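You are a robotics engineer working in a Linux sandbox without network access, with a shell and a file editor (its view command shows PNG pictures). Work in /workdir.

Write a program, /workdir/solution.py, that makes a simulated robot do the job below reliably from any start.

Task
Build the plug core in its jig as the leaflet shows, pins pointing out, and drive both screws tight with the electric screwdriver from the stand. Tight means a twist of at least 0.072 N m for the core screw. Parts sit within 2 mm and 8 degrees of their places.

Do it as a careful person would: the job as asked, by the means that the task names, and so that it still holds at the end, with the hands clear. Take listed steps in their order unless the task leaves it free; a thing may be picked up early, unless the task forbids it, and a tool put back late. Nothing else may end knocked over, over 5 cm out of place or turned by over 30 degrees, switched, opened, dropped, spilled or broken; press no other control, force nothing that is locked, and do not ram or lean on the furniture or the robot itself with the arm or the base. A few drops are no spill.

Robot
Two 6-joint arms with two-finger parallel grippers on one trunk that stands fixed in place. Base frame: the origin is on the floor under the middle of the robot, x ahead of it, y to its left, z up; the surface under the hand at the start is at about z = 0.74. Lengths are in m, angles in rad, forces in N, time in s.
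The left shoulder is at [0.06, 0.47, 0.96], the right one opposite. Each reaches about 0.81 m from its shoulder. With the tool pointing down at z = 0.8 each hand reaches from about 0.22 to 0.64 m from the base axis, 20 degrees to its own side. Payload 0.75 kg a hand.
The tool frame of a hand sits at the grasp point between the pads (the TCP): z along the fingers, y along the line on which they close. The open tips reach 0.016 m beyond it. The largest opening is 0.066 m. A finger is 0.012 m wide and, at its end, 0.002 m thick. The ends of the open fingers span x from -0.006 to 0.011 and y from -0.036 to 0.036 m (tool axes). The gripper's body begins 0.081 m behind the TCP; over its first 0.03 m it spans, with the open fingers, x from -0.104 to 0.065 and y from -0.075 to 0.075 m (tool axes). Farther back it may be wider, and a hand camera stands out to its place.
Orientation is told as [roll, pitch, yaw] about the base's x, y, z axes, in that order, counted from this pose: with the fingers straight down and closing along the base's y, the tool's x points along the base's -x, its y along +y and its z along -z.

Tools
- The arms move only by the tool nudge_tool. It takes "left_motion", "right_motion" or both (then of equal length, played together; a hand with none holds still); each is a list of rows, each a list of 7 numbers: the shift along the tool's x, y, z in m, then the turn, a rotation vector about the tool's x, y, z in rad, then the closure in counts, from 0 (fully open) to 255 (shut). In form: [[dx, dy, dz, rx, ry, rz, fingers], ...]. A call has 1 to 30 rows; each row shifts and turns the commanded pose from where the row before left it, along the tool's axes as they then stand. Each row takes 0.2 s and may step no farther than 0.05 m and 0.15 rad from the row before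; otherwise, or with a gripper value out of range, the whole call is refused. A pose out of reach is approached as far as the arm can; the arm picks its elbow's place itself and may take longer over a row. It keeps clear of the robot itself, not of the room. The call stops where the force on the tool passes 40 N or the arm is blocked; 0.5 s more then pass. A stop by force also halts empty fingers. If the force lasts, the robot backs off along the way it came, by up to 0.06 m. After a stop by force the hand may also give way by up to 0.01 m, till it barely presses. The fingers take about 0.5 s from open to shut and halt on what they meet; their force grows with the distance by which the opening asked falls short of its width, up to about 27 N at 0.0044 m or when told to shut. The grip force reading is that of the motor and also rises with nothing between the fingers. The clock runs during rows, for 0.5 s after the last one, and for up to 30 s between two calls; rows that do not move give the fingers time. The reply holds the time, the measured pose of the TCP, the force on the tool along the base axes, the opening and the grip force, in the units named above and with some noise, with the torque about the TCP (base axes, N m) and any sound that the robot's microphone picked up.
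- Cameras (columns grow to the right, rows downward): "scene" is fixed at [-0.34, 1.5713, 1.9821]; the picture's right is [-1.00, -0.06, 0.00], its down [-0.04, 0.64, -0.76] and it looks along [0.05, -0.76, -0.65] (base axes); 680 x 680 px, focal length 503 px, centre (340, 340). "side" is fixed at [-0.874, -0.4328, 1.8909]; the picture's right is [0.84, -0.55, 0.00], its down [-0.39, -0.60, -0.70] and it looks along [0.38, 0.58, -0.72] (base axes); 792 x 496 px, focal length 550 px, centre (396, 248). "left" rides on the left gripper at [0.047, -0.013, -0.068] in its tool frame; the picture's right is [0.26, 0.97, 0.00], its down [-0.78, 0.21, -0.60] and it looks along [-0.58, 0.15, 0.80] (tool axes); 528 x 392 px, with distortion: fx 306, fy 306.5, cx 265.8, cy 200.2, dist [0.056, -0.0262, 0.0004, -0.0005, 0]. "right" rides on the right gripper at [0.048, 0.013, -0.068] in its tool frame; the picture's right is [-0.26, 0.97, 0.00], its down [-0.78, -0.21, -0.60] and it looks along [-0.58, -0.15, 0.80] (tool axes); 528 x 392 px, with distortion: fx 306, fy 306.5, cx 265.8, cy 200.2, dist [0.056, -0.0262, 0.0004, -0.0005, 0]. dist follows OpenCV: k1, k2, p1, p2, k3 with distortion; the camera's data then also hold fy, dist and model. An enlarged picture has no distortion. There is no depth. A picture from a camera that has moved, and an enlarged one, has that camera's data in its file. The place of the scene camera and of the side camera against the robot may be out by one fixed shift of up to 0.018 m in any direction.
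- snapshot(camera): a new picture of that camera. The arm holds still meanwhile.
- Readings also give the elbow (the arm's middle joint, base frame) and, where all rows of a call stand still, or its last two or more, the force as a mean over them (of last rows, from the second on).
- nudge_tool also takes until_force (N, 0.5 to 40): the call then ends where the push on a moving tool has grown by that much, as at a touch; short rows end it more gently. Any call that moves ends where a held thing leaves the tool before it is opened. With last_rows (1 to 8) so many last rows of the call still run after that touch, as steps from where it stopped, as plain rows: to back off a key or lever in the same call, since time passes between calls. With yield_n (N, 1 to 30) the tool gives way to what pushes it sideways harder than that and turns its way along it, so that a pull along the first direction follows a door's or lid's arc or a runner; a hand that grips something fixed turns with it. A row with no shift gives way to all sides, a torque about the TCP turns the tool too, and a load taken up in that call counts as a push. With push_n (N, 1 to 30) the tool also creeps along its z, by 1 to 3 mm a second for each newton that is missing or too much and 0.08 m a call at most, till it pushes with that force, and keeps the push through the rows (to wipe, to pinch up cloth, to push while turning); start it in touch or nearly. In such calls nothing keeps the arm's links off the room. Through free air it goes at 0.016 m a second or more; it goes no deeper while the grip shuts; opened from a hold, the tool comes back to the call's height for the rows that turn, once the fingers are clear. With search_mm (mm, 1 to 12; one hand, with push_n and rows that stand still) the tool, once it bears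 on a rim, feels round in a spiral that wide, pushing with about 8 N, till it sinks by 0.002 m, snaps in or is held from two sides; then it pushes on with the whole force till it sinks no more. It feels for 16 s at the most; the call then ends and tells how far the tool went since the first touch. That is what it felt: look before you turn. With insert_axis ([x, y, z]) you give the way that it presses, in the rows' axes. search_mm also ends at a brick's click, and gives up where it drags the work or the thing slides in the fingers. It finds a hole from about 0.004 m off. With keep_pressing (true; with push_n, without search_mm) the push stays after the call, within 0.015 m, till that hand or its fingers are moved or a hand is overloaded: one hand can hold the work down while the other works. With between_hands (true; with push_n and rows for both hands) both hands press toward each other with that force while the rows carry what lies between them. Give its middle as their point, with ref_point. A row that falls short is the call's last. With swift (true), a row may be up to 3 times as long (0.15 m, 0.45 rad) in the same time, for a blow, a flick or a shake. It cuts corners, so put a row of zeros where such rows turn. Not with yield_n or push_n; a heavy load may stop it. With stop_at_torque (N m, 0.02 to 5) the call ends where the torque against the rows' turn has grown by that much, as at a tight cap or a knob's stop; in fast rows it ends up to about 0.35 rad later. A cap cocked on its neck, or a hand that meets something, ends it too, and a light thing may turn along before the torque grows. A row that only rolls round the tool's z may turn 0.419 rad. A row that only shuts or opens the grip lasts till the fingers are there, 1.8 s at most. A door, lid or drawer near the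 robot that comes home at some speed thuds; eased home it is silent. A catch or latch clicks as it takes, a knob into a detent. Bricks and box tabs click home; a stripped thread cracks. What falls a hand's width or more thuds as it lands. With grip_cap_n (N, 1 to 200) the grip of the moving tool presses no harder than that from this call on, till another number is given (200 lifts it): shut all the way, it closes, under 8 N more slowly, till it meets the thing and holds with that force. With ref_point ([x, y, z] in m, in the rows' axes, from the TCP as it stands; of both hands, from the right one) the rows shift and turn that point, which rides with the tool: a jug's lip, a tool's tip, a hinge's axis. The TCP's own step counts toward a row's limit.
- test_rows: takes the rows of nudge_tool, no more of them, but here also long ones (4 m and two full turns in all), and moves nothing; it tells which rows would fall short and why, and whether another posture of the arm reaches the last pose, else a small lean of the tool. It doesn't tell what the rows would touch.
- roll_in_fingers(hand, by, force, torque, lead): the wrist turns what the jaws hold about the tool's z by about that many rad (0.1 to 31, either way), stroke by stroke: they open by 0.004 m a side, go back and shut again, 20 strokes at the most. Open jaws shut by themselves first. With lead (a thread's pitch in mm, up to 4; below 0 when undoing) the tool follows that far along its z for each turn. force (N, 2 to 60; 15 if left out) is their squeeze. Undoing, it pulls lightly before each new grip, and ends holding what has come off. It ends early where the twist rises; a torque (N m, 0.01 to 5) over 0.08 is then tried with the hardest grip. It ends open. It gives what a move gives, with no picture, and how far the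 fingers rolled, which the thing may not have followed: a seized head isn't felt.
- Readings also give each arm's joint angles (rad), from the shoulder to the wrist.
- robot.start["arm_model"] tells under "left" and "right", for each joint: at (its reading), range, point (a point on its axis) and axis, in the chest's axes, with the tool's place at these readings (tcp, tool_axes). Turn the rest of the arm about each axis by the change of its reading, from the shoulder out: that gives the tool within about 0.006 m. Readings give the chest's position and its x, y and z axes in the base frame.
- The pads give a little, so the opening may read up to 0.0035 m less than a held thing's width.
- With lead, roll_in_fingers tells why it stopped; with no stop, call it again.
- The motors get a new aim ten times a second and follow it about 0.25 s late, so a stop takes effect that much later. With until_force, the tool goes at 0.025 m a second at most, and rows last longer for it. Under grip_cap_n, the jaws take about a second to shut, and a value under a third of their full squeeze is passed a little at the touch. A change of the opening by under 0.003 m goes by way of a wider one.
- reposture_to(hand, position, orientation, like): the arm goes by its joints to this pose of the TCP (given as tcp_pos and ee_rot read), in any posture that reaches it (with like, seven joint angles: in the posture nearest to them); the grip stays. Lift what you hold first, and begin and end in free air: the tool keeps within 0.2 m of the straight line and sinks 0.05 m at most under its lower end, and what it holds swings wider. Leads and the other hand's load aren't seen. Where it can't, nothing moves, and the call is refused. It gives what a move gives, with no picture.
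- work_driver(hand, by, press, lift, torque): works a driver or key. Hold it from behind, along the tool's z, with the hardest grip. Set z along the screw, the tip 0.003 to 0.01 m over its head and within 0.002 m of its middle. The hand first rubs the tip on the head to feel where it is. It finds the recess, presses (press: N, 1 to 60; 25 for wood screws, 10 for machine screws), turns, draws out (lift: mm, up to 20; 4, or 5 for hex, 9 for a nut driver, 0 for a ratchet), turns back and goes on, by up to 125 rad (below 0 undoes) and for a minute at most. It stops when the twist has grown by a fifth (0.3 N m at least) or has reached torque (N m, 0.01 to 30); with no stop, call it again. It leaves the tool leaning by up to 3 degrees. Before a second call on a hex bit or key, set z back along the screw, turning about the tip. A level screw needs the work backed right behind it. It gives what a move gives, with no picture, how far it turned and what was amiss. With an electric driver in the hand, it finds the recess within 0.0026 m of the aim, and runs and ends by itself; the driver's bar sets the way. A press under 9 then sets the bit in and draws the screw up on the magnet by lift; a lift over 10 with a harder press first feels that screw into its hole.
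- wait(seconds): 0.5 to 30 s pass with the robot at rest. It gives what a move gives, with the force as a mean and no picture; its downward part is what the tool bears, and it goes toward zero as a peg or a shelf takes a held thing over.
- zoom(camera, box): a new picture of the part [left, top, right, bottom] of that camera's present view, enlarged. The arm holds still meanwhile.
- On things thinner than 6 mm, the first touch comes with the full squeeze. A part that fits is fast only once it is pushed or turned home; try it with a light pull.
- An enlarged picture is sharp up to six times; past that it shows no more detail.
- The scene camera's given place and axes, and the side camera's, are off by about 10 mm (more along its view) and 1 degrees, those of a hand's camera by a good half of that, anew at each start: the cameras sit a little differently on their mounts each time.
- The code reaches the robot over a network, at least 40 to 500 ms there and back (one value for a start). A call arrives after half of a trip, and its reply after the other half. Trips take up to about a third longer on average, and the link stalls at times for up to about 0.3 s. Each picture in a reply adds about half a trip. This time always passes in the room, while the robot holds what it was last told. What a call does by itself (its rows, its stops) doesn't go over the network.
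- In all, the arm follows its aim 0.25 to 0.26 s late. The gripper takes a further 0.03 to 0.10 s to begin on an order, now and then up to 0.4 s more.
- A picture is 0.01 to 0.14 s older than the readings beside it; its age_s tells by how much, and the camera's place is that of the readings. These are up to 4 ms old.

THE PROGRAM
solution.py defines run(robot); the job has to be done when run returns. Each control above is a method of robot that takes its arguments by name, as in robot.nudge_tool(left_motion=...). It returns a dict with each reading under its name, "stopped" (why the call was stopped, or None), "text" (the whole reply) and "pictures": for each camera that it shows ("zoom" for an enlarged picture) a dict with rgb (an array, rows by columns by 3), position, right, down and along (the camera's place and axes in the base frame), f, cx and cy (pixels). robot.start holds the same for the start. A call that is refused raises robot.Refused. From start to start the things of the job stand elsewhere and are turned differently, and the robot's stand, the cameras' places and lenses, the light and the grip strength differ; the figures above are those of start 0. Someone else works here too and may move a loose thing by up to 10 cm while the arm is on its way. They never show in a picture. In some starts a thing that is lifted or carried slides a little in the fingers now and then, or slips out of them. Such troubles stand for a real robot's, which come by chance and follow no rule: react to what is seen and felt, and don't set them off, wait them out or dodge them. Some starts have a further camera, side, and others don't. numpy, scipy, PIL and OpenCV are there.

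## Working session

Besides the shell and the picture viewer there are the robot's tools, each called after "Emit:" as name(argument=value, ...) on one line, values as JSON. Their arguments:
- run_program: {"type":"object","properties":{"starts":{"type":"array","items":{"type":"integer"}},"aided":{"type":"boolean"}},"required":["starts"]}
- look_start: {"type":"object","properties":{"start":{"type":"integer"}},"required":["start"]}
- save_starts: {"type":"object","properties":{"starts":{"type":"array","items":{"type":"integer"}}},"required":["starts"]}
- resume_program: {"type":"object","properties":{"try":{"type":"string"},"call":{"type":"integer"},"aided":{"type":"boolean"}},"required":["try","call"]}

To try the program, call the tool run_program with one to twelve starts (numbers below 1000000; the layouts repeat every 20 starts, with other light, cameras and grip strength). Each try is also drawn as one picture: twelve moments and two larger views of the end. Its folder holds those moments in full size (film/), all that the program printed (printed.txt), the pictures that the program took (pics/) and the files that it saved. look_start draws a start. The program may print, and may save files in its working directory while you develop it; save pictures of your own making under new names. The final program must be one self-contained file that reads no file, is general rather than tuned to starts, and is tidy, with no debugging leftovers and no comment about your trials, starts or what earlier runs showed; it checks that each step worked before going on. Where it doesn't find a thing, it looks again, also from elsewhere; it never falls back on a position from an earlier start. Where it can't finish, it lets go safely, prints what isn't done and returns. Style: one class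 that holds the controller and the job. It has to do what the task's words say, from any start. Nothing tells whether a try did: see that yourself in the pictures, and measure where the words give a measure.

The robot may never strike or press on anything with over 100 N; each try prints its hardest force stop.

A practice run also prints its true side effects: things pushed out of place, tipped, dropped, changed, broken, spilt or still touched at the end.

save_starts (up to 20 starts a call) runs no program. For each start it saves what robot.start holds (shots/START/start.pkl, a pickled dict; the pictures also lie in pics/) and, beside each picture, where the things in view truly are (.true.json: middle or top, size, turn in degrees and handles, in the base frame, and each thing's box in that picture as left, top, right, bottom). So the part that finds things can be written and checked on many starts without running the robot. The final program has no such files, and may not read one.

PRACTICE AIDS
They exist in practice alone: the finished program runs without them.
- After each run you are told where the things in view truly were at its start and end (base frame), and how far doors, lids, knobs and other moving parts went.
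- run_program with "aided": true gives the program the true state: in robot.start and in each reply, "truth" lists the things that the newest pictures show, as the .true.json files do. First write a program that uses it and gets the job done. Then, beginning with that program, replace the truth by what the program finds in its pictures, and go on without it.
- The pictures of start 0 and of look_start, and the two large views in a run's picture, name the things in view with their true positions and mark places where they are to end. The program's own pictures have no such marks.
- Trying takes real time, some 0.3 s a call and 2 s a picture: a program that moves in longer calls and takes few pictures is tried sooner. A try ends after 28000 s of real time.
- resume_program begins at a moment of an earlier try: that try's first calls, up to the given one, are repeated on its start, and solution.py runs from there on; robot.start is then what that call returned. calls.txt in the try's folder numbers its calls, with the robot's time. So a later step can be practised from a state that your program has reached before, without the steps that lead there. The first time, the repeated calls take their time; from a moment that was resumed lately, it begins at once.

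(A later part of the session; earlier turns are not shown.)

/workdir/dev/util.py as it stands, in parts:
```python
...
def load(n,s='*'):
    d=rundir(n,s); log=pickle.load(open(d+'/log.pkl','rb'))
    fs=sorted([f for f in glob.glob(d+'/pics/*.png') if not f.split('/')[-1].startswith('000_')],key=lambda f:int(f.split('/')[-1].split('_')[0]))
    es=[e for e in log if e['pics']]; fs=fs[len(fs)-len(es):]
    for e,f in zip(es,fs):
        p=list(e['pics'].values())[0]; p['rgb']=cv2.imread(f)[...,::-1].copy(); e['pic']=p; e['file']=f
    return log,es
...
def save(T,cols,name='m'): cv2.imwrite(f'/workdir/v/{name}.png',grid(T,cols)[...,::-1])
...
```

```bash
cd /workdir && cat src/d_arm.py
```

```text
# ---------------------------------------------------------------- the arms

UPPER_ARM, FOREARM, HAND = 0.30594, 0.30, 0.19974
SHOULDERS = {"left": np.array([0.06, 0.47, 0.96]), "right": np.array([0.06, -0.47, 0.96])}
STRAIGHTEST = 0.3
LOWEST = np.array([-2.0, -1.2, STRAIGHTEST + 0.05, -2.9, 0.25, -2.9])
HIGHEST = np.array([2.0, 1.38, 2.6, 2.9, 2.1, 2.9])
PLAY = np.array([4.5, 11.0, 4.5, 2.5, 1.0, 3.0]) * 0.001
STIFFNESS = np.array([43.0, 265.0, 227.0, 10.0, 37.0, 10.4])
TIP = np.array([4.2, 0.0, 15.5]) * MM


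def forward(hand, joints):
    """The tool's pose for the angles of waist, shoulder, elbow and the three wrist joints."""
    upper_arm = about_z(joints[0]) @ about_y(joints[1])
    forearm = upper_arm @ about_y(joints[2])
    tool = forearm @ about_z(joints[3]) @ about_y(joints[4]) @ about_z(joints[5])
    return frame(tool, SHOULDERS[hand] + UPPER_ARM * upper_arm[:, 2] + FOREARM * forearm[:, 2] + HAND * tool[:, 2])


def backward(hand, poses):
    """Joint angles for one or many poses of the tool; the arm points at those out of reach."""
    wrist = poses[..., :3, 3] - HAND * poses[..., :3, 2] - SHOULDERS[hand]
    span = length(wrist)
    waist = np.arctan2(wrist[..., 1], wrist[..., 0])
    elbow = np.arccos(np.clip((span ** 2 - UPPER_ARM ** 2 - FOREARM ** 2) / (2 * UPPER_ARM * FOREARM), -1, 1))
    elbow = np.maximum(elbow, STRAIGHTEST)
    shoulder = (np.arccos(wrist[..., 2] / span)
                - np.arctan2(FOREARM * np.sin(elbow), UPPER_ARM + FOREARM * np.cos(elbow)))
    forearm = Rotation.from_euler("ZY", np.stack([waist, shoulder + elbow], -1)).as_matrix()
    rest = forearm.swapaxes(-1, -2) @ poses[..., :3, :3]
    return np.stack([waist, shoulder, elbow, np.arctan2(rest[..., 1, 2], rest[..., 0, 2]),
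                     np.arccos(np.clip(rest[..., 2, 2], -1, 1)), np.arctan2(rest[..., 2, 1], -rest[..., 2, 0])], -1)


def arm_jacobian(hand, joints, point):
    """How a point of the tool shifts and the tool turns (base axes) per radian of each joint."""
    pose = forward(hand, joints)
    others = [forward(hand, joints + change) for change in 1e-5 * np.eye(6)]
    return np.array([gap_between(pose, other, point) for other in others]).T / 1e-5


def gap_between(pose, goal, point):
    return np.r_[apply(goal, point) - apply(pose, point), turn_vector(goal[:3, :3] @ pose[:3, :3].T)]


def sag(hand, joints):
    """By how much the joints rest off their aim under the arm's own weight."""
    weight = np.array([0, 10.5, 8.5, 7.0, 7.0, 7.0])
    return -weight * arm_jacobian(hand, joints, (-0.015, 0, -0.11))[2] / STIFFNESS


def joint_errors(joints, errors):
    """What the joint readings lack: a constant for each, and the bending of shoulder and elbow."""
    forearm = FOREARM * np.sin(joints[..., 1] + joints[..., 2])
    levers = np.stack([UPPER_ARM * np.sin(joints[..., 1]) + forearm, forearm], -1)
    return errors[:6] + levers * errors[6:8] @ np.eye(6)[1:3]


def true_pose(hand, joints, errors):
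    return moved(forward(hand, joints + joint_errors(joints, errors)), errors[8:])


def strain(joints):
    """A cost that rises near the ends of the joints' ranges and is infinite beyond them."""
    room = np.minimum(joints - LOWEST, HIGHEST - joints)
    return np.where(room.min(-1) > 0, np.sum(np.clip(1 - room / 0.3, 0, 1) ** 2, -1) * 2, np.inf)


def hand_pose(tip, heading, pitch):
    """The tool with its fingertips at a point; with pitch they lean away from the camera's side."""
    rotation = about_z(heading) @ about_y(-pitch) @ FINGERS_DOWN
    return frame(rotation, tip - rotation @ TIP)


def raised(pose, height):
    return shifted(pose, height * UP)


def lattice(xs, ys, zs):
    return np.array(list(itertools.product(xs, ys, zs)), float)


def hand_points(opening):
    """Points on the fingertips, the fingers and the rest of the hand, in the tool's frame."""
    def fingers(heights):
        rims = [np.c_[finger_section(z, opening, side), [z] * 4] for z in heights for side in (1, -1)]
        return np.vstack([(rim * k + np.roll(rim, 1, 0) * (3 - k)) / 3 for rim in rims for k in range(3)])

    rail = lattice((-30, -5, 20), np.linspace(-75, 75, 9), (-81, -105))
    bracket = lattice((-104, -85, -65, -45), (-22, 0, 22), (-96, -120))
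    camera = lattice((35, 62), (-28, -9, 9, 28), (-62, -95))
    wrist = np.vstack([np.c_[arc(35, count=8), [z] * 8] for z in range(-220, -110, 20)])
    return [points * MM for points in (fingers((15.5, 13, 10.5, 8, 5.5, 3)), fingers(range(-72, 1, 9)),
                                       np.vstack([rail, bracket, camera, wrist]))]


def forearm_points(hand, joints):
    """Points along the underside of the forearm, for many postures."""
    waist, shoulder, forearm = joints[:, :1], joints[:, 1:2], joints[:, 1:2] + joints[:, 2:3]
    along = np.linspace(0, FOREARM, 12)
    out = UPPER_ARM * np.sin(shoulder) + along * np.sin(forearm)
    up = UPPER_ARM * np.cos(shoulder) + along * np.cos(forearm) - 0.035
    return np.concatenate([np.stack([out * np.cos(waist) - side * np.sin(waist),
                                     out * np.sin(waist) + side * np.cos(waist), up], -1)
                           for side in (-0.03, 0, 0.03)], 1) + SHOULDERS[hand]


# ---------------------------------------------------------------- room to move

def height_maps(bodies):
    """Heights over the bench in cells of a millimetre, widened by 0, 3, 10 and 22 cells."""
    above = frame(np.diag([1.0, -1.0, -1.0]), (0.45, 0, TABLE + 200))
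    sheet = {"rgb": np.zeros((1600, 900, 0)), "f": 200 / MM, "centre": np.array([450.0, 800.0])}
    nearness = render(sheet, [dict(body, pose=inverse(above) @ body["pose"]) for body in bodies], GREEN)[1]
    heights = np.maximum(above[2, 3] - 1 / np.maximum(nearness, 1e-3), TABLE).astype(np.float32)
    heights[:, :175] = PLATFORM_TOP
    return [cv2.dilate(heights, np.ones((2 * cells + 1,) * 2, np.uint8)) for cells in (0, 3, 10, 22)]


def height_under(heights, points):
    columns = np.clip(np.rint(points[..., 0] / MM).astype(int), 0, heights.shape[1] - 1)
    rows = np.clip(np.rint(800 - points[..., 1] / MM).astype(int), 0, heights.shape[0] - 1)
    return heights[rows, columns]


def headroom(heights, poses, points):
    """For each pose, how far the lowest of the points that it carries is above what lies under it."""
    placed = points @ poses[:, :3, :3].swapaxes(1, 2) + poses[:, None, :3, 3]
    return np.min(placed[..., 2] - height_under(heights, placed), 1)


def grips(point, closing, width, cost, pitches, slides=(0,)):
    """Ways to pinch a thing at a point (mm) across the direction `closing` (degrees round its z)."""
    return [(hand_pose(np.array(point) * MM, (closing + side) * DEG, pitch * DEG) @ at(slide, 0, 0), width,
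             cost + (pitch / (25 if 0 < pitch < 50 else 40)) ** 2 * (abs(pitch) < 50) + abs(slide) / 4)
            for side in (-90, 90) for pitch in pitches for slide in slides]


def grip_table():
    """For each kind of part the tool's poses in the part's frame, the widths pinched and the costs."""
    upright, any_way = np.arange(-48, 49, 6), np.arange(-180, 180, 15)

    def block(lengthwise, crosswise, crosswise_cost):
        ways = []
        for closing, width, cost in ((0, lengthwise, 0), (90, crosswise, crosswise_cost)):
            if width:
                ways += grips((0, 0, 10.5), closing, width, cost, upright, (-3, 0, 3))
                ways += grips((0, 0, 12.5), closing, width, cost + 0.6, upright, (-3, 0, 3))
                ways += grips((0, 0, 8), closing, width, cost + 2, any_way, (-3.5, 0, 3.5))
        return ways

    def disc(height, width, closings, cost):
        return [way for closing in closings
                for way in grips((0, 0, height), closing, width, cost * abs(closing - 90), upright)]

    ways = {"fork": block(22, 4, 2), "divider": block(26, 3, 2), "cutout": block(8, 12, -1),
            "carrier": block(0, 17, 0), "shell": disc(4.8, 50, range(70, 111, 5), 0.02),
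            "cover": disc(8, 50, range(50, 131, 10), 0.01), "screw": disc(18, 8.6, range(0, 180, 15), 0)}
    return {kind: dict(zip(("pose", "width", "cost"), map(np.array, zip(*rows)))) for kind, rows in ways.items()}


PLATFORM_TOP = 0.84
GRIPS = grip_table()
```

```bash
cd /workdir && cat src/e_job.py
```

```text
# ---------------------------------------------------------------- the job

# The leaflet's steps in their order: each part, what it goes into, and where.
SEATS = {
    "shell": ("jig", at(0, 0, JIG_FLOOR)),
    "first fork": ("shell", at(5.95, 6.78, SLOT_FLOOR)),
    "second fork": ("shell", at(5.95, -6.78, SLOT_FLOOR)),
    "divider": ("shell", at(5.45, 0, SLOT_FLOOR)),
    "cutout": ("shell", at(-14.05, 0, SLOT_FLOOR)),
    "carrier": ("shell", at(26.5, 0, SLOT_FLOOR)),
    "cover": ("shell", at(0, 0, SHELL_FLANGE)),
    "first screw": ("cover", at(0, SCREW_HOLE, 3)),
    "second screw": ("cover", at(0, -SCREW_HOLE, 3)),
}
SEAT_DEPTHS = {"shell": 6, "fork": 6, "divider": 6, "cutout": 6, "carrier": 6, "cover": 3.5, "screw": 13}
POCKETS = {"first fork": (-52, 22), "second fork": (0, 22), "divider": (54, 22), "cutout": (-62, -22),
           "carrier": (-22, -22), "first screw": (32, -22), "second screw": (64, -22)}
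COLOURS = {"holder": "orange", "tray": "blue", "stand": "pale", "jig": "pale", "shell": "grey", "cover": "grey",
           "cutout": "pale", "fork": "brass", "divider": "black", "carrier": "black", "screw": "black"}
ALIKE_AFTER = {"fork": 180, "divider": 180, "cutout": 180, "screw": 15, "tray": 180, "holder": 180, "stand": 180}
FIXTURES = ("holder", "tray", "stand", "jig")
NAMES = (*FIXTURES, *SEATS, "driver", "leaflet")

ARM_DOUBT = np.r_[np.array([1.2, 1.2, 1.5, 2.5, 2.5, 2.5]) * DEG, 0.02, 0.02, spread(1.5, 1.5, 1.5, 0.5, 0.5, 0.5)]
FAR, CLOSE = spread(15, 15, 10, 3, 3, 4), spread(5, 5, 3, 0.7, 0.7, 3)
POCKETED, HELD = spread(1, 1, 0.2, 1, 1, 2), spread(1.5, 1.5, 1.5, 3, 3, 3)
HOVER = 0.035
OPEN = 66.0


class Unfinished(Exception):
    """The job cannot go on."""


class PlugCoreJob:
    def __init__(self, robot):
        self.robot = robot
        self.joints, self.aim, self.mount, self.nominal_mount = {}, {}, {}, {}
        self.bias = {hand: np.zeros(6) for hand in HANDS}
        self.lean = {hand: np.zeros(6) for hand in HANDS}
        self.drift = {hand: np.zeros(3) for hand in HANDS}
        self.closure = {hand: 0 for hand in HANDS}
        self.parked = set()
        self.take(robot.start)
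        # One Kalman filter holds the errors of both arms and the places of all free-standing things.
        sizes = [len(ARM_DOUBT)] * 2 + [4] * len(NAMES)
        self.slots = dict(zip(HANDS + NAMES, np.split(np.arange(sum(sizes)), np.cumsum(sizes))))
        self.estimate = np.zeros(sum(sizes))
        self.covariance = np.diag(np.r_[ARM_DOUBT, ARM_DOUBT, np.zeros(4 * len(NAMES))] ** 2)
        self.base, self.local = {}, {}
        self.overviews = []

    # ------------------------------------------------------------ where things are

    def tool(self, hand):
        return shifted(true_pose(hand, self.joints[hand], self.estimate[self.slots[hand]]), self.drift[hand])

    def camera(self, hand):
        return self.tool(hand) @ self.mount[hand]

    def joints_for(self, hand, poses):
        """The readings at which the tool truly has one or many poses."""
        errors = self.estimate[self.slots[hand]]
        joints = backward(hand, frame(None, -self.drift[hand]) @ poses @ inverse(moved(np.eye(4), errors[8:])))
        return joints - joint_errors(joints - joint_errors(joints, errors), errors)

    def pose_of(self, name, estimate=None):
        if name in HANDS:
            return self.tool(name)
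        if self.base[name]:
            return self.pose_of(self.base[name]) @ self.local[name]
        place = (self.estimate if estimate is None else estimate)[self.slots[name]]
        return frame(about_z(place[3]), place[:3]) @ self.local[name]

    def note_standing(self, name, pose, doubt=0.1, height_doubt=0.3 * MM):
        slot = self.slots[name]
        self.base[name], self.local[name] = None, frame(pose[:3, :3])
        self.estimate[slot] = np.r_[pose[:3, 3], 0]
        self.covariance[slot, :] = self.covariance[:, slot] = 0
        self.covariance[slot, slot] = np.square([doubt, doubt, height_doubt, 10 * doubt])

    def note_carried(self, name, base, pose):
        self.base[name], self.local[name] = base, inverse(self.pose_of(base)) @ pose

    def forget(self, name):
        for other in [other for other, base in self.base.items() if base == name]:
            self.forget(other)
        del self.base[name]

    def learn(self, hand, name, seen, doubt):
        """Corrects the arm's errors and the thing's place by the pose in which the camera saw it."""
        def surprise(estimate):
            camera = true_pose(hand, self.joints[hand], estimate[self.slots[hand]]) @ self.mount[hand]
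            return step_between(seen, inverse(camera) @ self.pose_of(name, estimate))

        slot = self.slots[name]
        if name not in ("jig", "stand"):
            self.covariance[slot, slot] += np.square([1 * MM, 1 * MM, 0, 1 * DEG])
        noise = 9 * doubt + np.diag(spread(0.5, 0.5, 0.5, 0.4, 0.4, 0.3) ** 2)
        estimate, slopes = self.estimate, np.zeros((6, len(self.estimate)))
        for _ in range(3):
            gap = surprise(estimate)
            for index in np.r_[self.slots[hand], slot]:
                slopes[:, index] = (surprise(estimate + 1e-5 * (np.arange(len(estimate)) == index)) - gap) / 1e-5
            gain = self.covariance @ slopes.T @ np.linalg.inv(slopes @ self.covariance @ slopes.T + noise)
            estimate = self.estimate - gain @ (gap + slopes @ (self.estimate - estimate))
        self.estimate, self.covariance = estimate, self.covariance - gain @ slopes @ self.covariance
        self.covariance = (self.covariance + self.covariance.T) / 2
        middle = SHAPES[kind_of(name)]["points"].mean(0)
        self.drift[hand] = np.zeros(3)
        if length(seen[:3, 3]) < 0.25:
            self.drift[hand] = apply(self.pose_of(name), middle) - apply(self.camera(hand) @ seen, middle)

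    # ------------------------------------------------------------ moving

    def take(self, reply):
        self.reading = reply
        for hand in HANDS:
            rotation = Rotation.from_euler("xyz", reply[hand + "_ee_rot"]).as_matrix() @ FINGERS_DOWN
            self.joints[hand] = backward(hand, frame(rotation, reply[hand + "_tcp_pos"]))

    def opening(self, hand):
        return self.reading[hand + "_width"] / MM

    def reset_aim(self, hand):
        """Makes the commanded pose known, without moving far."""
        self.aim[hand] = self.joints[hand] - sag(hand, self.joints[hand]) + self.bias[hand]
        self.lean[hand] = np.zeros(6)
        pose = forward(hand, self.aim[hand])
        angles = Rotation.from_matrix(pose[:3, :3] @ FINGERS_DOWN).as_euler("xyz")
        self.take(self.robot.reposture_to(hand=hand, position=pose[:3, 3].tolist(), orientation=angles.tolist()))

    def send(self, hand, aims, **options):
        """Commands the joints' aims row by row; False if the robot stopped on the way."""
        rows = []
        for aim in aims:
            step = step_between(forward(hand, self.aim[hand]), forward(hand, aim))
            count = 1 + int(max(length(step[:3]) / 0.045, length(step[3:]) / 0.14))
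            poses = [forward(hand, joints) for joints in np.linspace(self.aim[hand], aim, count + 1)]
            rows += [step_between(*pair).tolist() + [self.closure[hand]] for pair in zip(poses, poses[1:])]
            self.aim[hand] = aim
        for first in range(0, len(rows), 30):
            self.take(self.robot.nudge_tool(**{hand + "_motion": rows[first:first + 30]}, **options))
            if self.reading["stopped"]:
                self.reset_aim(hand)
                return False
        return True

    def steer(self, hand, route, free=True, push=0.0):
        """Leads the joints along a route, aiming far enough ahead to overcome their friction.

        In free air, what the joints still lack afterwards is added to later aims.
        """
        here, lean, aims = self.joints[hand], self.lean[hand], []
        for joints in route:
            share = np.clip((joints - here) / (0.0006, 0.001, 0.002, 0.002, 0.002, 0.004), -1, 1)
            here, lean = joints, share * PLAY + (1 - abs(share)) * lean
            aims.append(joints - sag(hand, joints) + self.bias[hand] + lean + push)
        if not self.send(hand, aims):
            return False
        ahead = here + lean - self.joints[hand]
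        self.lean[hand] = np.clip(ahead, -PLAY, PLAY)
        if free:
            self.bias[hand] = self.bias[hand] + (ahead - self.lean[hand]) * (0.7, 0.7, 0.6, 0.4, 0.25, 0.4)
        return True

    def approach(self, hand, goal, point=TIP, tolerance=0.7 * MM, tries=6, stride=8 * MM):
        """Brings a point of the tool straight to its goal, correcting by the readings on the way."""
        start = self.tool(hand)
        way = gap_between(start, goal, point)
        count = int(length(way[:3]) / stride) + 1
        for k in range(1, count + tries):
            share = min(k / count, 1)
            rotation = turn(share * way[3:]) @ start[:3, :3]
            target = frame(rotation, apply(start, point) + share * way[:3] - rotation @ point)
            if not self.steer(hand, [self.joints_toward(hand, target, point)]):
                return False
            gap = gap_between(self.tool(hand), goal, point)
            if k >= count and length(gap[:3] * (1, 1, 0.7)) < tolerance and length(gap[3:]) < 20 * tolerance:
                return True
        return False

    def joints_toward(self, hand, goal, point):
        """Joints that put the point at its goal, sparing the sticky big joints where the wrist can do it."""
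        gap = gap_between(self.tool(hand), goal, point)
        if length(gap[:3]) > 4 * MM or length(gap[3:]) > 3 * DEG:
            return self.joints_for(hand, goal)
        weights = 1 / spread(0.2, 0.2, 0.4, 0.6, 0.6, 0.6)
        slopes = arm_jacobian(hand, self.joints[hand], point) * weights[:, None]
        reluctance = np.array([0.006, 0.006, 0.003, 0.02, 0.02, 0.05]) ** -2
        return self.joints[hand] + np.linalg.solve(slopes.T @ slopes + np.diag(reluctance), slopes.T @ (gap * weights))

    def set_fingers(self, hand, opening):
        self.closure[hand] = int(round(255 * (1 - min(opening, OPEN) / OPEN)))
        self.send(hand, [self.aim[hand]])

    def obstacles(self, *ignored):
        return height_maps([{"model": SHAPES[kind_of(name)], "pose": self.pose_of(name)}
                            for name, base in self.base.items() if name not in ignored and base not in HANDS])

    def clearance(self, hand, poses, opening, maps):
        """For each pose of the tool, the height to spare under hand and forearm."""
        spare = [headroom(heights, poses, points) - margin * MM
                 for heights, points, margin in zip(maps, hand_points(opening), (0.6, 2, 10))]
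        forearm = forearm_points(hand, backward(hand, poses))
        return np.min([*spare, np.min(forearm[..., 2] - height_under(maps[-1], forearm), 1)], 0)

    def route_to(self, hand, goal):
        """Joint angles, row by row, that lift the hand over what stands between it and the goal."""
        start, maps = self.tool(hand), self.obstacles()
        errors = self.estimate[self.slots[hand]]
        load = [apply(self.local[name], SHAPES[kind_of(name)]["points"][::4])
                for name, base in self.base.items() if base == hand]
        best = (-np.inf, None)
        for rise, pull in sorted(itertools.product((0, 0.03, 0.06, 0.1, 0.15, 0.21, 0.28), (0, 0.05, 0.11)), key=sum):
            level = min(start[2, 3], goal[2, 3]) + rise
            up, down = (self.joints_for(hand, np.array([raised(pose, share * max(level - pose[2, 3], 0))
                                                        for share in (0, 0.33, 0.67, 1)])) for pose in (start, goal))
            middle = forward(hand, (up[-1] + down[-1]) / 2)
            middle = backward(hand, shifted(middle, pull * unit((SHOULDERS[hand] - middle[:3, 3]) * (1, 0.3, 0))))
            corners = np.vstack([up, np.r_[middle[:3], (up[-1, 3:] + down[-1, 3:]) / 2], down[::-1]])
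            corners[1:-1] = np.clip(corners[1:-1], LOWEST - 0.1, HIGHEST + 0.03)
            effort = np.r_[0, np.cumsum(length(np.diff(corners, axis=0) / (0.07, 0.07, 0.12, 0.14, 0.14, 0.14)))]
            eased = np.sin(np.linspace(0, np.pi / 2, int(1.3 * effort[-1]) + 4)[1:]) ** 2 * effort[-1]
            route, probes = (np.stack([np.interp(marks, effort, column) for column in corners.T], 1)
                             for marks in (eased, np.arange(0, effort[-1] + 0.2, 0.2)))
            poses = np.array([shifted(true_pose(hand, joints, errors), self.drift[hand]) for joints in probes])
            tight, wide = (np.min([self.clearance(hand, poses, self.opening(hand), maps[k:])]
                                  + [headroom(maps[2 * k], poses, points) for points in load], 0) for k in (0, 1))
            from_ends = np.min([length(poses[:, :3, 3] - end[:3, 3]) + 0.1 * length(poses[:, :3, 0] - end[:3, 0])
                                for end in (start, goal)], 0)
            score = (10 * np.minimum(tight - min(tight[0], 0), 0).min()
                     + np.minimum(wide - 0.012, 0)[from_ends > 0.03].sum() / 100)
            best = max(best, (score, route), key=lambda option: option[0])
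            if score == 0:
                break
        return best[1]

    def travel(self, hand, goal):
        other = HANDS[hand == "left"]
        if other not in self.parked and other not in self.base.values():
            self.park(other)
        self.parked.discard(hand)
        route = self.route_to(hand, goal)
        return self.steer(hand, [*route, route[-1]])

    def park(self, hand):
        self.steer(hand, self.route_to(hand, hand_pose((0.3, SHOULDERS[hand][1] * 1.12, 1.03), 0, 0)))
        self.parked.add(hand)

    # ------------------------------------------------------------ looking

    def picture(self, hand, centre=None, radius=0.0):
        """A picture of the hand's camera, enlarged to a ball round `centre` if that is given."""
        lens = self.robot.start["pictures"][hand]
        size = full = np.array(lens["rgb"].shape[1::-1])
        corner = np.zeros(2)
        if centre is not None:
            point = apply(inverse(self.camera(hand)), centre)
            size = full * np.clip(2 * radius / max(point[2], NEAR) * lens["f"] / full[1], 1 / 6, 1)
            corner = np.clip(project(as_picture(lens), point) - size / 2, 0, full - size)
        shot = self.robot.zoom(camera=hand, box=np.r_[corner, corner + size].astype(int).tolist())["pictures"]["zoom"]
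        axes = Rotation.from_matrix(np.c_[shot["right"], shot["down"], shot["along"]]).as_matrix()
        camera = frame(axes, shot["position"])
        self.nominal_mount.setdefault(hand, inverse(forward(hand, self.joints[hand])) @ camera)
        self.joints[hand] = backward(hand, camera @ inverse(self.nominal_mount[hand]))
        return as_picture(shot)

    def scene(self, hand, doubts):
        """Bodies and groups as the camera should see them; the first thing doubted carries all that stand."""
        to_camera = inverse(self.camera(hand))
        bodies = [{"name": "fingers", "model": fingers_shape(self.opening(hand)), "pose": inverse(self.mount[hand]),
                   "groups": [], "fitted": False}]
        groups, anchor = dict.fromkeys(doubts), list(doubts)[:1]
        for name, base in self.base.items():
            pose = to_camera @ self.pose_of(name)
            carriers = anchor * (base not in HANDS) + [name] * (name in doubts)
            bodies.append({"name": name, "model": SHAPES[kind_of(name)], "pose": pose, "groups": carriers,
                           "fitted": name in doubts, "match": 0.0, "shown": 0.0})
            if name in doubts:
                groups[name] = {"pose": pose, "spread": doubts[name], "step": np.zeros(6), "groups": carriers}
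        return bodies, groups

    def study(self, hand, picture, doubts):
        """Fits the doubted things to a picture and notes their poses; returns the names of those seen.

        The first must be a free-standing thing: it is the mark by which the arm's readings are corrected.
        """
        bodies, groups = track(picture, *self.scene(hand, doubts))
        seen = {body["name"]: body["pose"] for body in bodies
                if body["fitted"] and body["match"] > 0.55 and body["shown"] > 60}
        anchor, *others = doubts
        if anchor not in seen:
            return set()
        self.learn(hand, anchor, seen[anchor], groups[anchor]["doubt"])
        for name in seen.keys() & others:
            if self.base[name]:
                self.note_carried(name, self.base[name], self.camera(hand) @ seen[name])
        return set(seen)

    def find_mount(self, hand):
        """Finds how the camera sits on the hand from the outline of its fingers."""
        fits = []
        for opening in (40, OPEN):
            self.set_fingers(hand, opening)
            picture = self.picture(hand)
            pose = inverse(self.nominal_mount[hand])
            fingers = {"name": "fingers", "model": fingers_shape(self.opening(hand)), "pose": pose,
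                       "groups": ["fingers"], "fitted": True}
            groups = {"fingers": {"pose": pose, "spread": spread(6, 6, 6, 0.4, 0.4, 0.4), "step": np.zeros(6)}}
            trials = [np.r_[pose[2, :3] * depth * MM, 0, 0, 0] for depth in range(-12, 13, 3)]
            step = best_shift(shrunk(picture, 3), [fingers], groups, "fingers", GREEN, 25, trials)[1]
            move_group([fingers], groups, "fingers", step)
            fits += [body for body in track(picture, [fingers], groups)[0] if body["match"] > 0.55]
        if fits:
            steps = [step_between(pose, body["pose"]) for body in fits]
            self.mount[hand] = inverse(moved(pose, np.mean(steps, 0)))
        return bool(fits)

    def scan(self, hand, names):
        """Looks over the hand's whole view for those of the things whose places are unknown."""
        wide = self.picture(hand)
        masks = colour_masks(wide)
        self.overviews.append((hand, self.joints[hand], wide, masks))
        for name in FIXTURES:
            if name in self.base and self.share_in_view(hand, wide, name) > 0.7:
                self.study(hand, wide, {name: FAR})
        for name in names:
            for votes, point in self.patches(hand, wide, masks, name) if name not in self.base else ():
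                if self.recognise(hand, wide, votes, point, name):
                    break

    def share_in_view(self, hand, picture, name):
        bodies, _ = self.scene(hand, {})
        body = next(body for body in bodies if body["name"] == name)
        pixels = project(picture, apply(body["pose"], body["model"]["points"]))
        free = sample(render(picture, bodies[:1], GREEN)[2], pixels, cv2.INTER_NEAREST) < 0
        return np.mean(free & np.all((pixels > 0) & (pixels < picture["rgb"].shape[1::-1]), 1))

    def patches(self, hand, picture, masks, name):
        """Patches of the thing's colour and size that nothing known explains: votes for it, and its place."""
        kind, camera = kind_of(name), self.camera(hand)
        bodies, _ = self.scene(hand, {})
        alike = [body for body in bodies[1:] if COLOURS.get(kind_of(body["name"])) in (None, COLOURS[kind])]
        hidden = cv2.dilate(render(picture, bodies[:1] + alike, GREEN)[2], np.ones((7, 7))) >= 0
        votes = np.float32(np.where(masks[COLOURS[kind]], 1, -1) * ~hidden)
        mark, height = (masks["red"], 0.108) if kind == "stand" else (masks[COLOURS[kind]], 0.01)
        size = 0.02 if kind == "stand" else np.ptp(SHAPES[kind]["points"], axis=0).max()
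        found = []
        for outline in cv2.findContours(np.uint8(mark & ~hidden), cv2.RETR_LIST, cv2.CHAIN_APPROX_NONE)[0]:
            middle, sides, _ = cv2.minAreaRect(outline)
            sight = camera[:3, :3] @ sight_lines(picture, middle)
            depth = (TABLE + height - camera[2, 3]) / min(sight[2], -1e-3)
            point, ratio = camera[:3, 3] + depth * sight, (max(sides) + 1) * depth / picture["f"] / size
            if (cv2.contourArea(outline, True) < -6 and 0.4 < ratio < 1.7
                    and 0.16 < point[0] < 0.72 and abs(point[1]) < 0.52):
                found.append((abs(np.log(ratio)), point))
        return [(votes, point) for _, point in sorted(found, key=lambda patch: patch[0])[:3]]

    def recognise(self, hand, wide, votes, point, name):
        """Tries the thing in every attitude on a patch of its colour, and notes it if it fits."""
        kind, camera = kind_of(name), self.camera(hand)
        size = np.ptp(SHAPES[kind]["points"], axis=0).max()
        floor = TABLE if name in FIXTURES else self.floor_at(point)
        options = []
        for rival in ("shell", "cover") if kind in ("shell", "cover") else (kind,):
            for rest in resting_poses(rival):
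                yaws = np.arange(0, 360 if rest[2, 2] < 0.9 else ALIKE_AFTER.get(rival, 360), 6 if size > 0.1 else 15)
                poses = [frame(about_z((yaw - 180) * DEG), (*point[:2], floor)) @ rest for yaw in yaws]
                fits = outline_fits(wide, votes, SHAPES[rival], inverse(camera) @ np.array(poses), 0.35 * size)
                options += [(rival, rest, pose) for score, pose in fits[:8] if score > 0.3]
        if not options:
            return False
        close = self.picture(hand, apply(camera @ options[0][2], SHAPES[kind]["points"].mean(0)), 0.8 * size + 0.01)
        fits = []
        for rival, rest, pose in options:
            bodies, _ = self.scene(hand, {})
            bodies = bodies[:1] + [body for body in bodies if body["name"] == "tray" and floor > TABLE]
            bodies.append({"name": name, "model": SHAPES[rival], "pose": pose, "groups": [name], "fitted": True})
            if kind == "stand":
                bodies.insert(1, dict(bodies[-1], name="driver", model=SHAPES["driver"], fitted=False))
            groups = {name: {"pose": pose, "spread": spread(15, 15, 10, 3, 3, 10), "step": np.zeros(6)}}
            refine(shrunk(close, 3), bodies, groups, GREEN, (8, 5, 3))
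            fits.append((evidence(bodies), rival, rest, bodies, groups))
        fits = [(rival, rest, *track(close, bodies, groups))
                for _, rival, rest, bodies, groups in sorted(fits, key=lambda fit: -fit[0])[:3]]
        rival, rest, bodies, groups = max(fits, key=lambda fit: evidence(fit[2]))
        body = bodies[-1]
        if rival != kind or body["match"] < 0.65 or body["shown"] < 1.3 * size / body["pose"][2, 3] * close["f"]:
            return False
        on_floor = camera @ body["pose"] @ inverse(rest)
        pose = frame(about_z(yaw_of(on_floor)), (*on_floor[:2, 3], floor)) @ rest
        self.note_standing(name, pose, height_doubt=(0.5 if name in FIXTURES else 3) * MM)
        self.learn(hand, name, body["pose"], groups[name]["doubt"])
        if kind == "stand":
            self.base["driver"], self.local["driver"] = "stand", at(0, 0, 6)
        return True

    def floor_at(self, point):
        """The height on which a loose thing would lie there."""
        floors = [TABLE + height * MM for name, half, height in
                  (("tray", (105, 55), 4), ("holder", (82, 42), 10), ("jig", (62, 46), JIG_FLOOR))
                  if name in self.base and np.all(abs(apply(inverse(self.pose_of(name)), point)[:2]) / MM < half)]
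        return max(floors, default=TABLE)

    def find_leaflet(self):
        """Finds the leaflet's easel as a long straight border between green table and white paper."""
        cell = 0.005
        ground = lattice(np.arange(0, 1.1, cell), np.arange(-0.8, 0.8, cell), [TABLE]).reshape(220, 320, 3)
        green = pale = np.zeros(ground.shape[:2], bool)
        for hand, joints, picture, masks in self.overviews:
            camera = true_pose(hand, joints, self.estimate[self.slots[hand]]) @ self.mount[hand]
            pixels = np.float32(project(picture, apply(inverse(camera), ground)))
            green = green | (cv2.remap(np.uint8(masks["green"]), pixels, None, cv2.INTER_NEAREST) > 0)
            pale = pale | (cv2.remap(np.uint8(masks["pale"]), pixels, None, cv2.INTER_NEAREST) > 0)
        votes = np.float32(np.where(green, -1, pale))
        offsets = lattice(np.arange(-55, 56), np.arange(-55, 56), [0]).reshape(111, 111, 3) * cell
        fits = []
        for yaw in np.arange(-135, -44, 1.5) * DEG:
            along, back, _ = np.moveaxis(offsets @ about_z(yaw), -1, 0)
            stencil = np.where((abs(along) < 0.21) & (back > 0), 1, -1) * (abs(along) < 0.25) * (abs(back) < 0.03)
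            scores = cv2.filter2D(votes, -1, np.float32(stencil / abs(stencil).sum())) * (ground[..., 0] < 0.75)
            scores *= abs(ground[..., 1]) < 0.45
            fits.append((scores.max(), frame(about_z(yaw), ground.reshape(-1, 3)[scores.argmax()])))
        score, pose = max(fits, key=lambda fit: fit[0])
        if score > 0.45:
            self.note_standing("leaflet", pose)

    def survey(self):
        """Looks over the bench from above with both hands."""
        wanted = (*FIXTURES, "shell", "cover", "cutout")
        for hand in HANDS:
            self.reset_aim(hand)
        for pitch, heading in ((-8, 0), (5, 20), (-15, -20)):
            for hand, side in (("right", -1), ("left", 1)):
                for y in (0.02, 0.14, 0.26)[::-side]:
                    self.travel(hand, hand_pose((0.25, side * y, 1.04), -side * (8 + heading) * DEG, pitch * DEG))
                    if hand in self.mount or self.find_mount(hand):
                        self.scan(hand, wanted)
            self.find_leaflet()
            if all(name in self.base for name in (*FIXTURES, "leaflet")):
                break


def resting_poses(kind):
    """The ways in which a thing can lie on a floor at z = 0, with its middle over the origin."""
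    points = SHAPES[kind]["points"]
    rotations = [np.eye(3)]
    return [frame(rotation, -np.r_[(points @ rotation.T).mean(0)[:2], (points @ rotation.T)[:, 2].min()])
            for rotation in rotations]
```

```bash
cd /workdir && cat dev/harness.py dev/t1.py dev/util.py
```

```text
# ---- development harness (not part of the final program)
import pickle, time, os, traceback
np.set_printoptions(precision=2,suppress=True,linewidth=200)
LOG=[None]; LAST=[None]; NCALL=[0]; JOB=[None]
def log(*a):
    if LOG[0] is None: LOG[0]=open('log.txt','w')
    print(f'[{NCALL[0]}]',*a,file=LOG[0],flush=True)
def ps(T): return '(%.1f %.1f %.1f | %.1f %.1f %.1f)'%(*(T[:3,3]*1000),*Rotation.from_matrix(T[:3,:3]).as_euler('xyz',degrees=True))
def ss(v): return '(%.1f %.1f %.1f | %.1f %.1f %.1f)'%tuple(v/spread(1,1,1,1,1,1))
class Counted:
    def __init__(s,r): s.r=r; s.start=r.start; s.Refused=r.Refused; s.moves=[]
    def __getattr__(s,n):
        def f(**k):
            out=getattr(s.r,n)(**k); NCALL[0]+=1
            if out.get('stopped'): log('STOPPED',out['stopped'])
            t=out['text']
            for key in ('heard','sound','microphone'):
                if key in t.lower(): i=t.lower().find(key); log('SOUND',t[max(0,i-30):i+120].replace('\n',' ')); break
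            if out.get('truth'):
                for q in out['truth']: TRUTH[q['name']]=q
                TRUTH['all']=out['truth']
            return out
        return f
TRUTH={}
_track=track
def track(picture,bodies,groups):
    out=_track(picture,bodies,groups); TRACKS.append((picture,bodies,groups,out)); return out
TRACKS=[]
def dump(tag):
    if not TRACKS: return ''
    picture,bodies,groups,out=max(TRACKS,key=lambda t:evidence(t[3][0])); TRACKS.clear()
    key=lambda m: next((k for k,v in SHAPES.items() if v is m),None) or float(np.min(abs(m['points'][:,1]))*2000-.4)
    strip=lambda B:[{**{k:v for k,v in b.items() if k!='edges'},'model':key(b['model'])} for b in B]
    with open('fits.pkl','ab') as f: pickle.dump(dict(n=NCALL[0],tag=tag,png=cv2.imencode('.jpg',picture['rgb'].astype('u1'),[1,97,cv2.IMWRITE_JPEG_SAMPLING_FACTOR,cv2.IMWRITE_JPEG_SAMPLING_FACTOR_444])[1],f=picture['f'],centre=picture['centre'],bodies=strip(bodies),groups=groups,out=strip(out[0])),f)
    return ' '.join('%s %.2f/%d %s'%(b['name'],b['match'],b['shown'],ss(out[1][b['name']]['step'])) for b in out[0] if b['fitted'])
class Dev(PlugCoreJob):
    def study(s,hand,picture,doubts,*a,**k):
        TRACKS.clear(); r=super().study(hand,picture,doubts,*a,**k); log('  study',hand[0],dump('study')); return r
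    def recognise(s,hand,wide,votes,point,name):
        TRACKS.clear(); t=time.process_time(); r=super().recognise(hand,wide,votes,point,name); log('  recognise',hand[0],name,point[:2]*1000,r,dump('recognise'),'%.1fs'%(time.process_time()-t)); return r
    def find_mount(s,hand):
        TRACKS.clear(); r=super().find_mount(hand); log('mount',hand,[('%.2f'%t[3][0][0]['match'],ss(t[3][1]['fingers']['step'])) for t in TRACKS]); dump('mount'); return r
    def send(s,hand,aims,**k):
        r=super().send(hand,aims,**k)
        with open('moves.pkl','ab') as f: pickle.dump(dict(n=NCALL[0],hand=hand,rows=len(aims),aim=s.aim[hand],u=s.joints[hand],tool=s.tool(hand),bias=s.bias[hand],F=s.reading[hand+'_contact_force'],M=s.reading[hand+'_ft_torque'],w=s.opening(hand),t=s.reading['time_s'],held=[n for n,b in s.base.items() if b==hand]),f)
        return r
    def approach(s,hand,goal,point=TIP,*a,**k):
        n=NCALL[0]; r=super().approach(hand,goal,point,*a,**k); log('  approach',NCALL[0]-n,r,ss(gap_between(s.tool(hand),goal,point))); return r
    def travel(s,hand,goal):
        r=super().travel(hand,goal); log(' travel',hand[0],s.joints[hand],ss(gap_between(s.tool(hand),goal,TIP))); return r
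    def checkpoint(s,tag):
        log('CHECKPOINT',tag,'t=%.0f'%s.reading['time_s']); d={k:v for k,v in s.__dict__.items() if k not in('robot','overviews')}; d['reading']={k:v for k,v in s.reading.items() if k!='pictures'}
        d['lens']={h:dict(s.robot.start['pictures'][h],rgb=np.zeros((392,528,0))) for h in HANDS}
        pickle.dump(d,open(f'state{NCALL[0]}.pkl','wb'))
    @classmethod
    def resume(cls,robot,run,n):
        s=cls.__new__(cls); d=pickle.load(open(f'/workdir/runs/{run}/state{n}.pkl','rb')); s.robot=Counted(robot); s.robot.start=dict(robot.start,pictures=d.pop('lens')); s.__dict__.update(d); s.overviews=[]; NCALL[0]=n; return s
    def report(s):
        for n in s.base: log('MAP',n,s.base[n],ps(s.pose_of(n)))
        for h in HANDS: log('ERR',h,s.estimate[s.slots[h]][:8]/DEG,ss(s.estimate[s.slots[h]][8:]),'bias',s.bias[h]*1000)
def run(robot):
    j=Dev(Counted(robot)); j.survey(); j.checkpoint('survey'); j.report()
    for q in TRUTH.values():
        if 'yaw' in q and q['name'].split()[-1] in('shell','cover','cutout','holder','tray','screwdriver','leaflet'): log('TRUE',q['name'],q['centre'],q['yaw'])
import pickle,glob,cv2,numpy as np,json
from scipy.spatial.transform import Rotation as Ro
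np.set_printoptions(precision=3,suppress=True,linewidth=200)
def rundir(n,s='*'): return glob.glob(f'/workdir/runs/{n:03d}_start{s}')[0]
def load(n,s='*'):
    d=rundir(n,s); log=pickle.load(open(d+'/log.pkl','rb'))
    fs=sorted([f for f in glob.glob(d+'/pics/*.png') if not f.split('/')[-1].startswith('000_')],key=lambda f:int(f.split('/')[-1].split('_')[0]))
    es=[e for e in log if e['pics']]; fs=fs[len(fs)-len(es):]
    for e,f in zip(es,fs):
        p=list(e['pics'].values())[0]; p['rgb']=cv2.imread(f)[...,::-1].copy(); e['pic']=p; e['file']=f
    return log,es
def proj(p,P):
    d=P-p['position']; x=d@p['right'];y=d@p['down'];z=d@p['along']
    x=x/z;y=y/z
    if 'dist' in p:
        k1,k2,p1,p2,k3=p['dist'];r2=x*x+y*y;k=1+k1*r2+k2*r2*r2
        x,y=x*k+2*p1*x*y+p2*(r2+2*x*x),y*k+p1*(r2+2*y*y)+2*p2*x*y
    return (x*p['f']+p['cx']).astype('f'),(y*p.get('fy',p['f'])+p['cy']).astype('f')
def grid(T,cols):
    H=max(t.shape[0] for t in T);W=max(t.shape[1] for t in T)
    T=[np.pad(t,((0,H-t.shape[0]),(0,W-t.shape[1]),(0,0))) for t in T]
    while len(T)%cols: T.append(T[0]*0)
    return np.vstack([np.hstack(T[i:i+cols]) for i in range(0,len(T),cols)])
def save(T,cols,name='m'): cv2.imwrite(f'/workdir/v/{name}.png',grid(T,cols)[...,::-1])
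def rect(p,T,xr,yr,s,tick=10):
    X,Y=np.meshgrid(np.arange(xr[0],xr[1],1/s),np.arange(yr[1],yr[0],-1/s))
    P=np.stack([X,Y,0*X],-1)/1000@T[:3,:3].T+T[:3,3]
    im=cv2.remap(p['rgb'],*proj(p,P),cv2.INTER_CUBIC)
    for x in range(-200,201,tick):
        for y in range(-200,201,tick):
            cv2.circle(im,(int(round((x-xr[0])*s)),int(round((yr[1]-y)*s))),3 if x==0==y else 1,(255,0,255),-1)
    return im
def P_(p,yaw=0):
    T=np.eye(4);T[:3,:3]=Ro.from_euler('z',yaw,degrees=True).as_matrix();T[:3,3]=p;return T
def plot(series,W=800,H=250,title='',xs=None,lim=None):
    im=np.full((H,W,3),255,'u1'); cols=[(0,0,0),(255,0,0),(0,150,0),(0,0,255),(200,0,200),(0,170,170),(220,140,0),(130,130,130)]
    al=np.concatenate([np.ravel(s) for s in series]); lo,hi=lim or (np.nanmin(al),np.nanmax(al)); hi+=1e-9
    fy=lambda v:(H-8-(np.asarray(v)-lo)/(hi-lo)*(H-26))
    if lo<0<hi: cv2.line(im,(0,int(fy(0))),(W,int(fy(0))),(200,200,200))
    for k,s in enumerate(series):
        x=np.linspace(5,W-5,len(s)) if xs is None else 5+(np.asarray(xs)-np.min(xs))/np.ptp(xs)*(W-10)
        pts=np.c_[x,fy(s)].astype('i4')
        if xs is None: cv2.polylines(im,[pts],False,cols[k%8],1,cv2.LINE_AA)
        for p in pts: cv2.circle(im,tuple(map(int,p)),1 if xs is None else 2,cols[k%8],-1)
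    cv2.putText(im,f'{title} [{lo:.3g},{hi:.3g}]',(4,13),0,0.45,(0,0,0)); cv2.rectangle(im,(0,0),(W-1,H-1),(0,0,0)); return im
```

View /workdir/start0/pics/000_side.png

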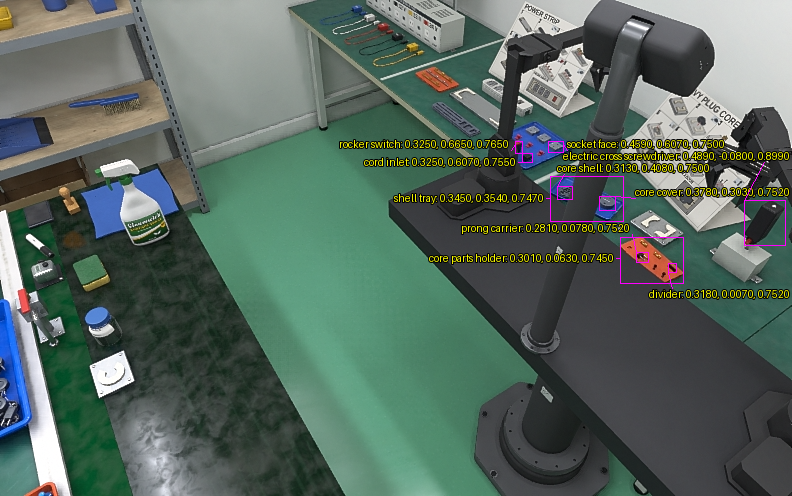

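```bash
cd /workdir; ls runs/011_start3 runs/011_start3/pics; cut -c1-200 runs/011_start3/log.txt | tail -25
```

```text
runs/011_start3:
calls.txt
film
film.png
fits.pkl
log.txt
moves.pkl
pics
printed.txt
solution.py
state38.pkl

runs/011_start3/pics:
000_left.json
000_left.png
000_right.json
000_right.png
000_scene.json
000_scene.png
000_side.json
000_side.png
009_zoom.json
009_zoom.png
011_zoom.json
011_zoom.png
012_zoom.json
012_zoom.png
013_zoom.json
013_zoom.png
014_zoom.json
014_zoom.png
015_zoom.json
015_zoom.png
018_zoom.json
018_zoom.png
019_zoom.json
019_zoom.png
020_zoom.json
020_zoom.png
022_zoom.json
022_zoom.png
023_zoom.json
023_zoom.png
024_zoom.json
024_zoom.png
027_zoom.json
027_zoom.png
028_zoom.json
028_zoom.png
029_zoom.json
029_zoom.png
035_zoom.json
035_zoom.png
037_zoom.json
037_zoom.png
038_zoom.json
038_zoom.png
039_zoom.json
039_zoom.png
040_zoom.json
040_zoom.png
041_zoom.json
041_zoom.png
044_zoom.json
044_zoom.png
046_zoom.json
046_zoom.png
[36]   study l jig 0.99/322 (12.2 -1.5 1.8 | -0.2 0.7 -1.8)
[37]  travel l [-1.13  0.78  0.53 -0.05  1.93 -0.96] (1.4 -0.5 0.0 | -0.2 0.1 0.2)
[38]   study l tray 0.92/498 (-1.6 2.0 0.2 | 1.3 1.2 0.1)
[38]   study l jig 1.00/455 (-1.0 0.4 0.2 | 0.1 0.1 0.1)
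[38] CHECKPOINT survey t=58
[38] MAP holder None (320.6 -188.5 740.1 | 0.0 0.0 -84.3)
[38] MAP jig None (368.0 34.1 740.0 | 0.0 0.0 -90.9)
[38] MAP cutout None (462.5 2.6 738.3 | 0.0 0.0 -169.4)
[38] MAP stand None (432.8 -187.8 740.0 | 0.0 0.0 -91.1)
[38] MAP driver stand (432.8 -187.8 746.0 | 0.0 0.0 -91.1)
[38] MAP tray None (390.3 220.0 740.0 | 0.0 0.0 -95.7)
[38] MAP shell None (396.3 272.1 743.2 | 0.0 0.0 -95.9)
[38] MAP cover None (382.4 148.6 743.4 | 0.0 0.0 -171.1)
[38] MAP leaflet None (540.0 -20.0 740.0 | 0.0 0.0 -88.5)
[38] ERR left [ 0.56  0.2  -0.15 -3.7  -1.46 -2.84  0.5  -0.02] (-0.0 0.2 -0.0 | 0.2 0.0 -0.1) bias [ -3.89   4.95 -11.07  -0.97   2.    -2.19]
[38] ERR right [-0.83 -0.13  0.89  0.29  1.27 -0.74 -0.27  0.14] (-0.0 -0.3 0.2 | -0.1 0.1 -0.0) bias [-4.02  2.07  7.2   0.01  0.67 -1.25]
[38] TRUE core shell [0.394, 0.273, 0.75] -95.0
[38] TRUE core cover [0.379, 0.154, 0.752] -170.0
[38] TRUE thermal cutout [0.465, 0.01, 0.748] 13.0
[38] TRUE electric cross screwdriver [0.439, -0.18, 0.899] -90.0
[38] TRUE shell tray [0.39, 0.227, 0.747] -95.0
[38] TRUE core leaflet [0.635, -0.005, 0.873] -89.0
[38] TRUE core parts holder [0.328, -0.183, 0.745] -83.0
[38] TRUE strip parts tray [0.345, 0.565, 0.747] -90.0
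[38] TRUE housing tray [0.44, -0.75, 0.747] -90.0
```

```bash
cd /workdir && python -c "
import sys; sys.path.insert(0,'dev')
from util import *
fs=['012','013','014','015','038','039']
save([cv2.imread(f'runs/011_start3/pics/{f}_zoom.png')[...,::-1] for f in fs],3)
print(cv2.imread('runs/011_start3/pics/012_zoom.png').shape)
"; python - <<'E'
import json,glob
for s in (3,7,15):
    seen={}
    for f in glob.glob(f'/workdir/shots/{s}/pics/*.true.json'):
        d=json.load(open(f))
        for q in (d if isinstance(d,list) else d.get('things',d)):
            seen[q['name']]=q
    print(s,[ (k,v.get('centre',v.get('top')),v.get('yaw'),v.get('size')) for k,v in seen.items() if any(w in k for w in('core','fork','cutout','carrier','divider','screw','shell'))])
E
```

```text
(393, 528, 3)
3 [('core shell', [0.394, 0.273, 0.75], -95.0, [0.06, 0.05, 0.012]), ('core cover', [0.379, 0.154, 0.752], -170.0, [0.058, 0.05, 0.016]), ('thermal cutout', [0.465, 0.01, 0.748], 13.0, [0.008, 0.012, 0.016]), ('prong carrier', [0.304, -0.173, 0.752], -83.0, [0.029, 0.017, 0.016]), ('electric cross screwdriver', [0.439, -0.18, 0.899], -90.0, [0.042, 0.042, 0.134]), ('shell tray', [0.39, 0.227, 0.747], -95.0, [0.21, 0.11, 0.014]), ('core leaflet', [0.635, -0.005, 0.873], -89.0, [0.42, 0.193, 0.265]), ('core parts holder', [0.328, -0.183, 0.745], -83.0, [0.164, 0.084, 0.01])]
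7 [('core shell', [0.373, 0.324, 0.75], -95.0, [0.06, 0.05, 0.012]), ('core cover', [0.389, 0.23, 0.752], 53.0, [0.058, 0.05, 0.016]), ('prong carrier', [0.264, -0.168, 0.752], -97.0, [0.029, 0.017, 0.016]), ('electric cross screwdriver', [0.439, -0.18, 0.899], -90.0, [0.042, 0.042, 0.134]), ('electric cross screwdriver shaft', [0.44, -0.18, 0.795], None, None), ('core parts holder', [0.284, -0.184, 0.745], -97.0, [0.164, 0.084, 0.01]), ('core leaflet', [0.615, 0.152, 0.873], -77.0, [0.42, 0.193, 0.265]), ('shell tray', [0.369, 0.277, 0.747], -95.0, [0.21, 0.11, 0.014])]
15 [('core shell', [0.455, 0.241, 0.75], 68.0, [0.06, 0.05, 0.012]), ('core cover', [0.426, 0.164, 0.752], -104.0, [0.058, 0.05, 0.016]), ('contact fork', [0.378, -0.172, 0.752], -68.0, [0.022, 0.004, 0.016]), ('divider', [0.398, -0.222, 0.752], -68.0, [0.026, 0.003, 0.016]), ('prong carrier', [0.332, -0.176, 0.752], -68.0, [0.029, 0.017, 0.016]), ('electric cross screwdriver', [0.539, -0.23, 0.899], -90.0, [0.042, 0.042, 0.134]), ('shell tray', [0.438, 0.21, 0.747], -104.0, [0.21, 0.11, 0.014]), ('core parts holder', [0.357, -0.18, 0.745], -68.0, [0.164, 0.084, 0.01]), ('core leaflet', [0.747, 0.076, 0.873], -75.0, [0.42, 0.193, 0.265])]
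```

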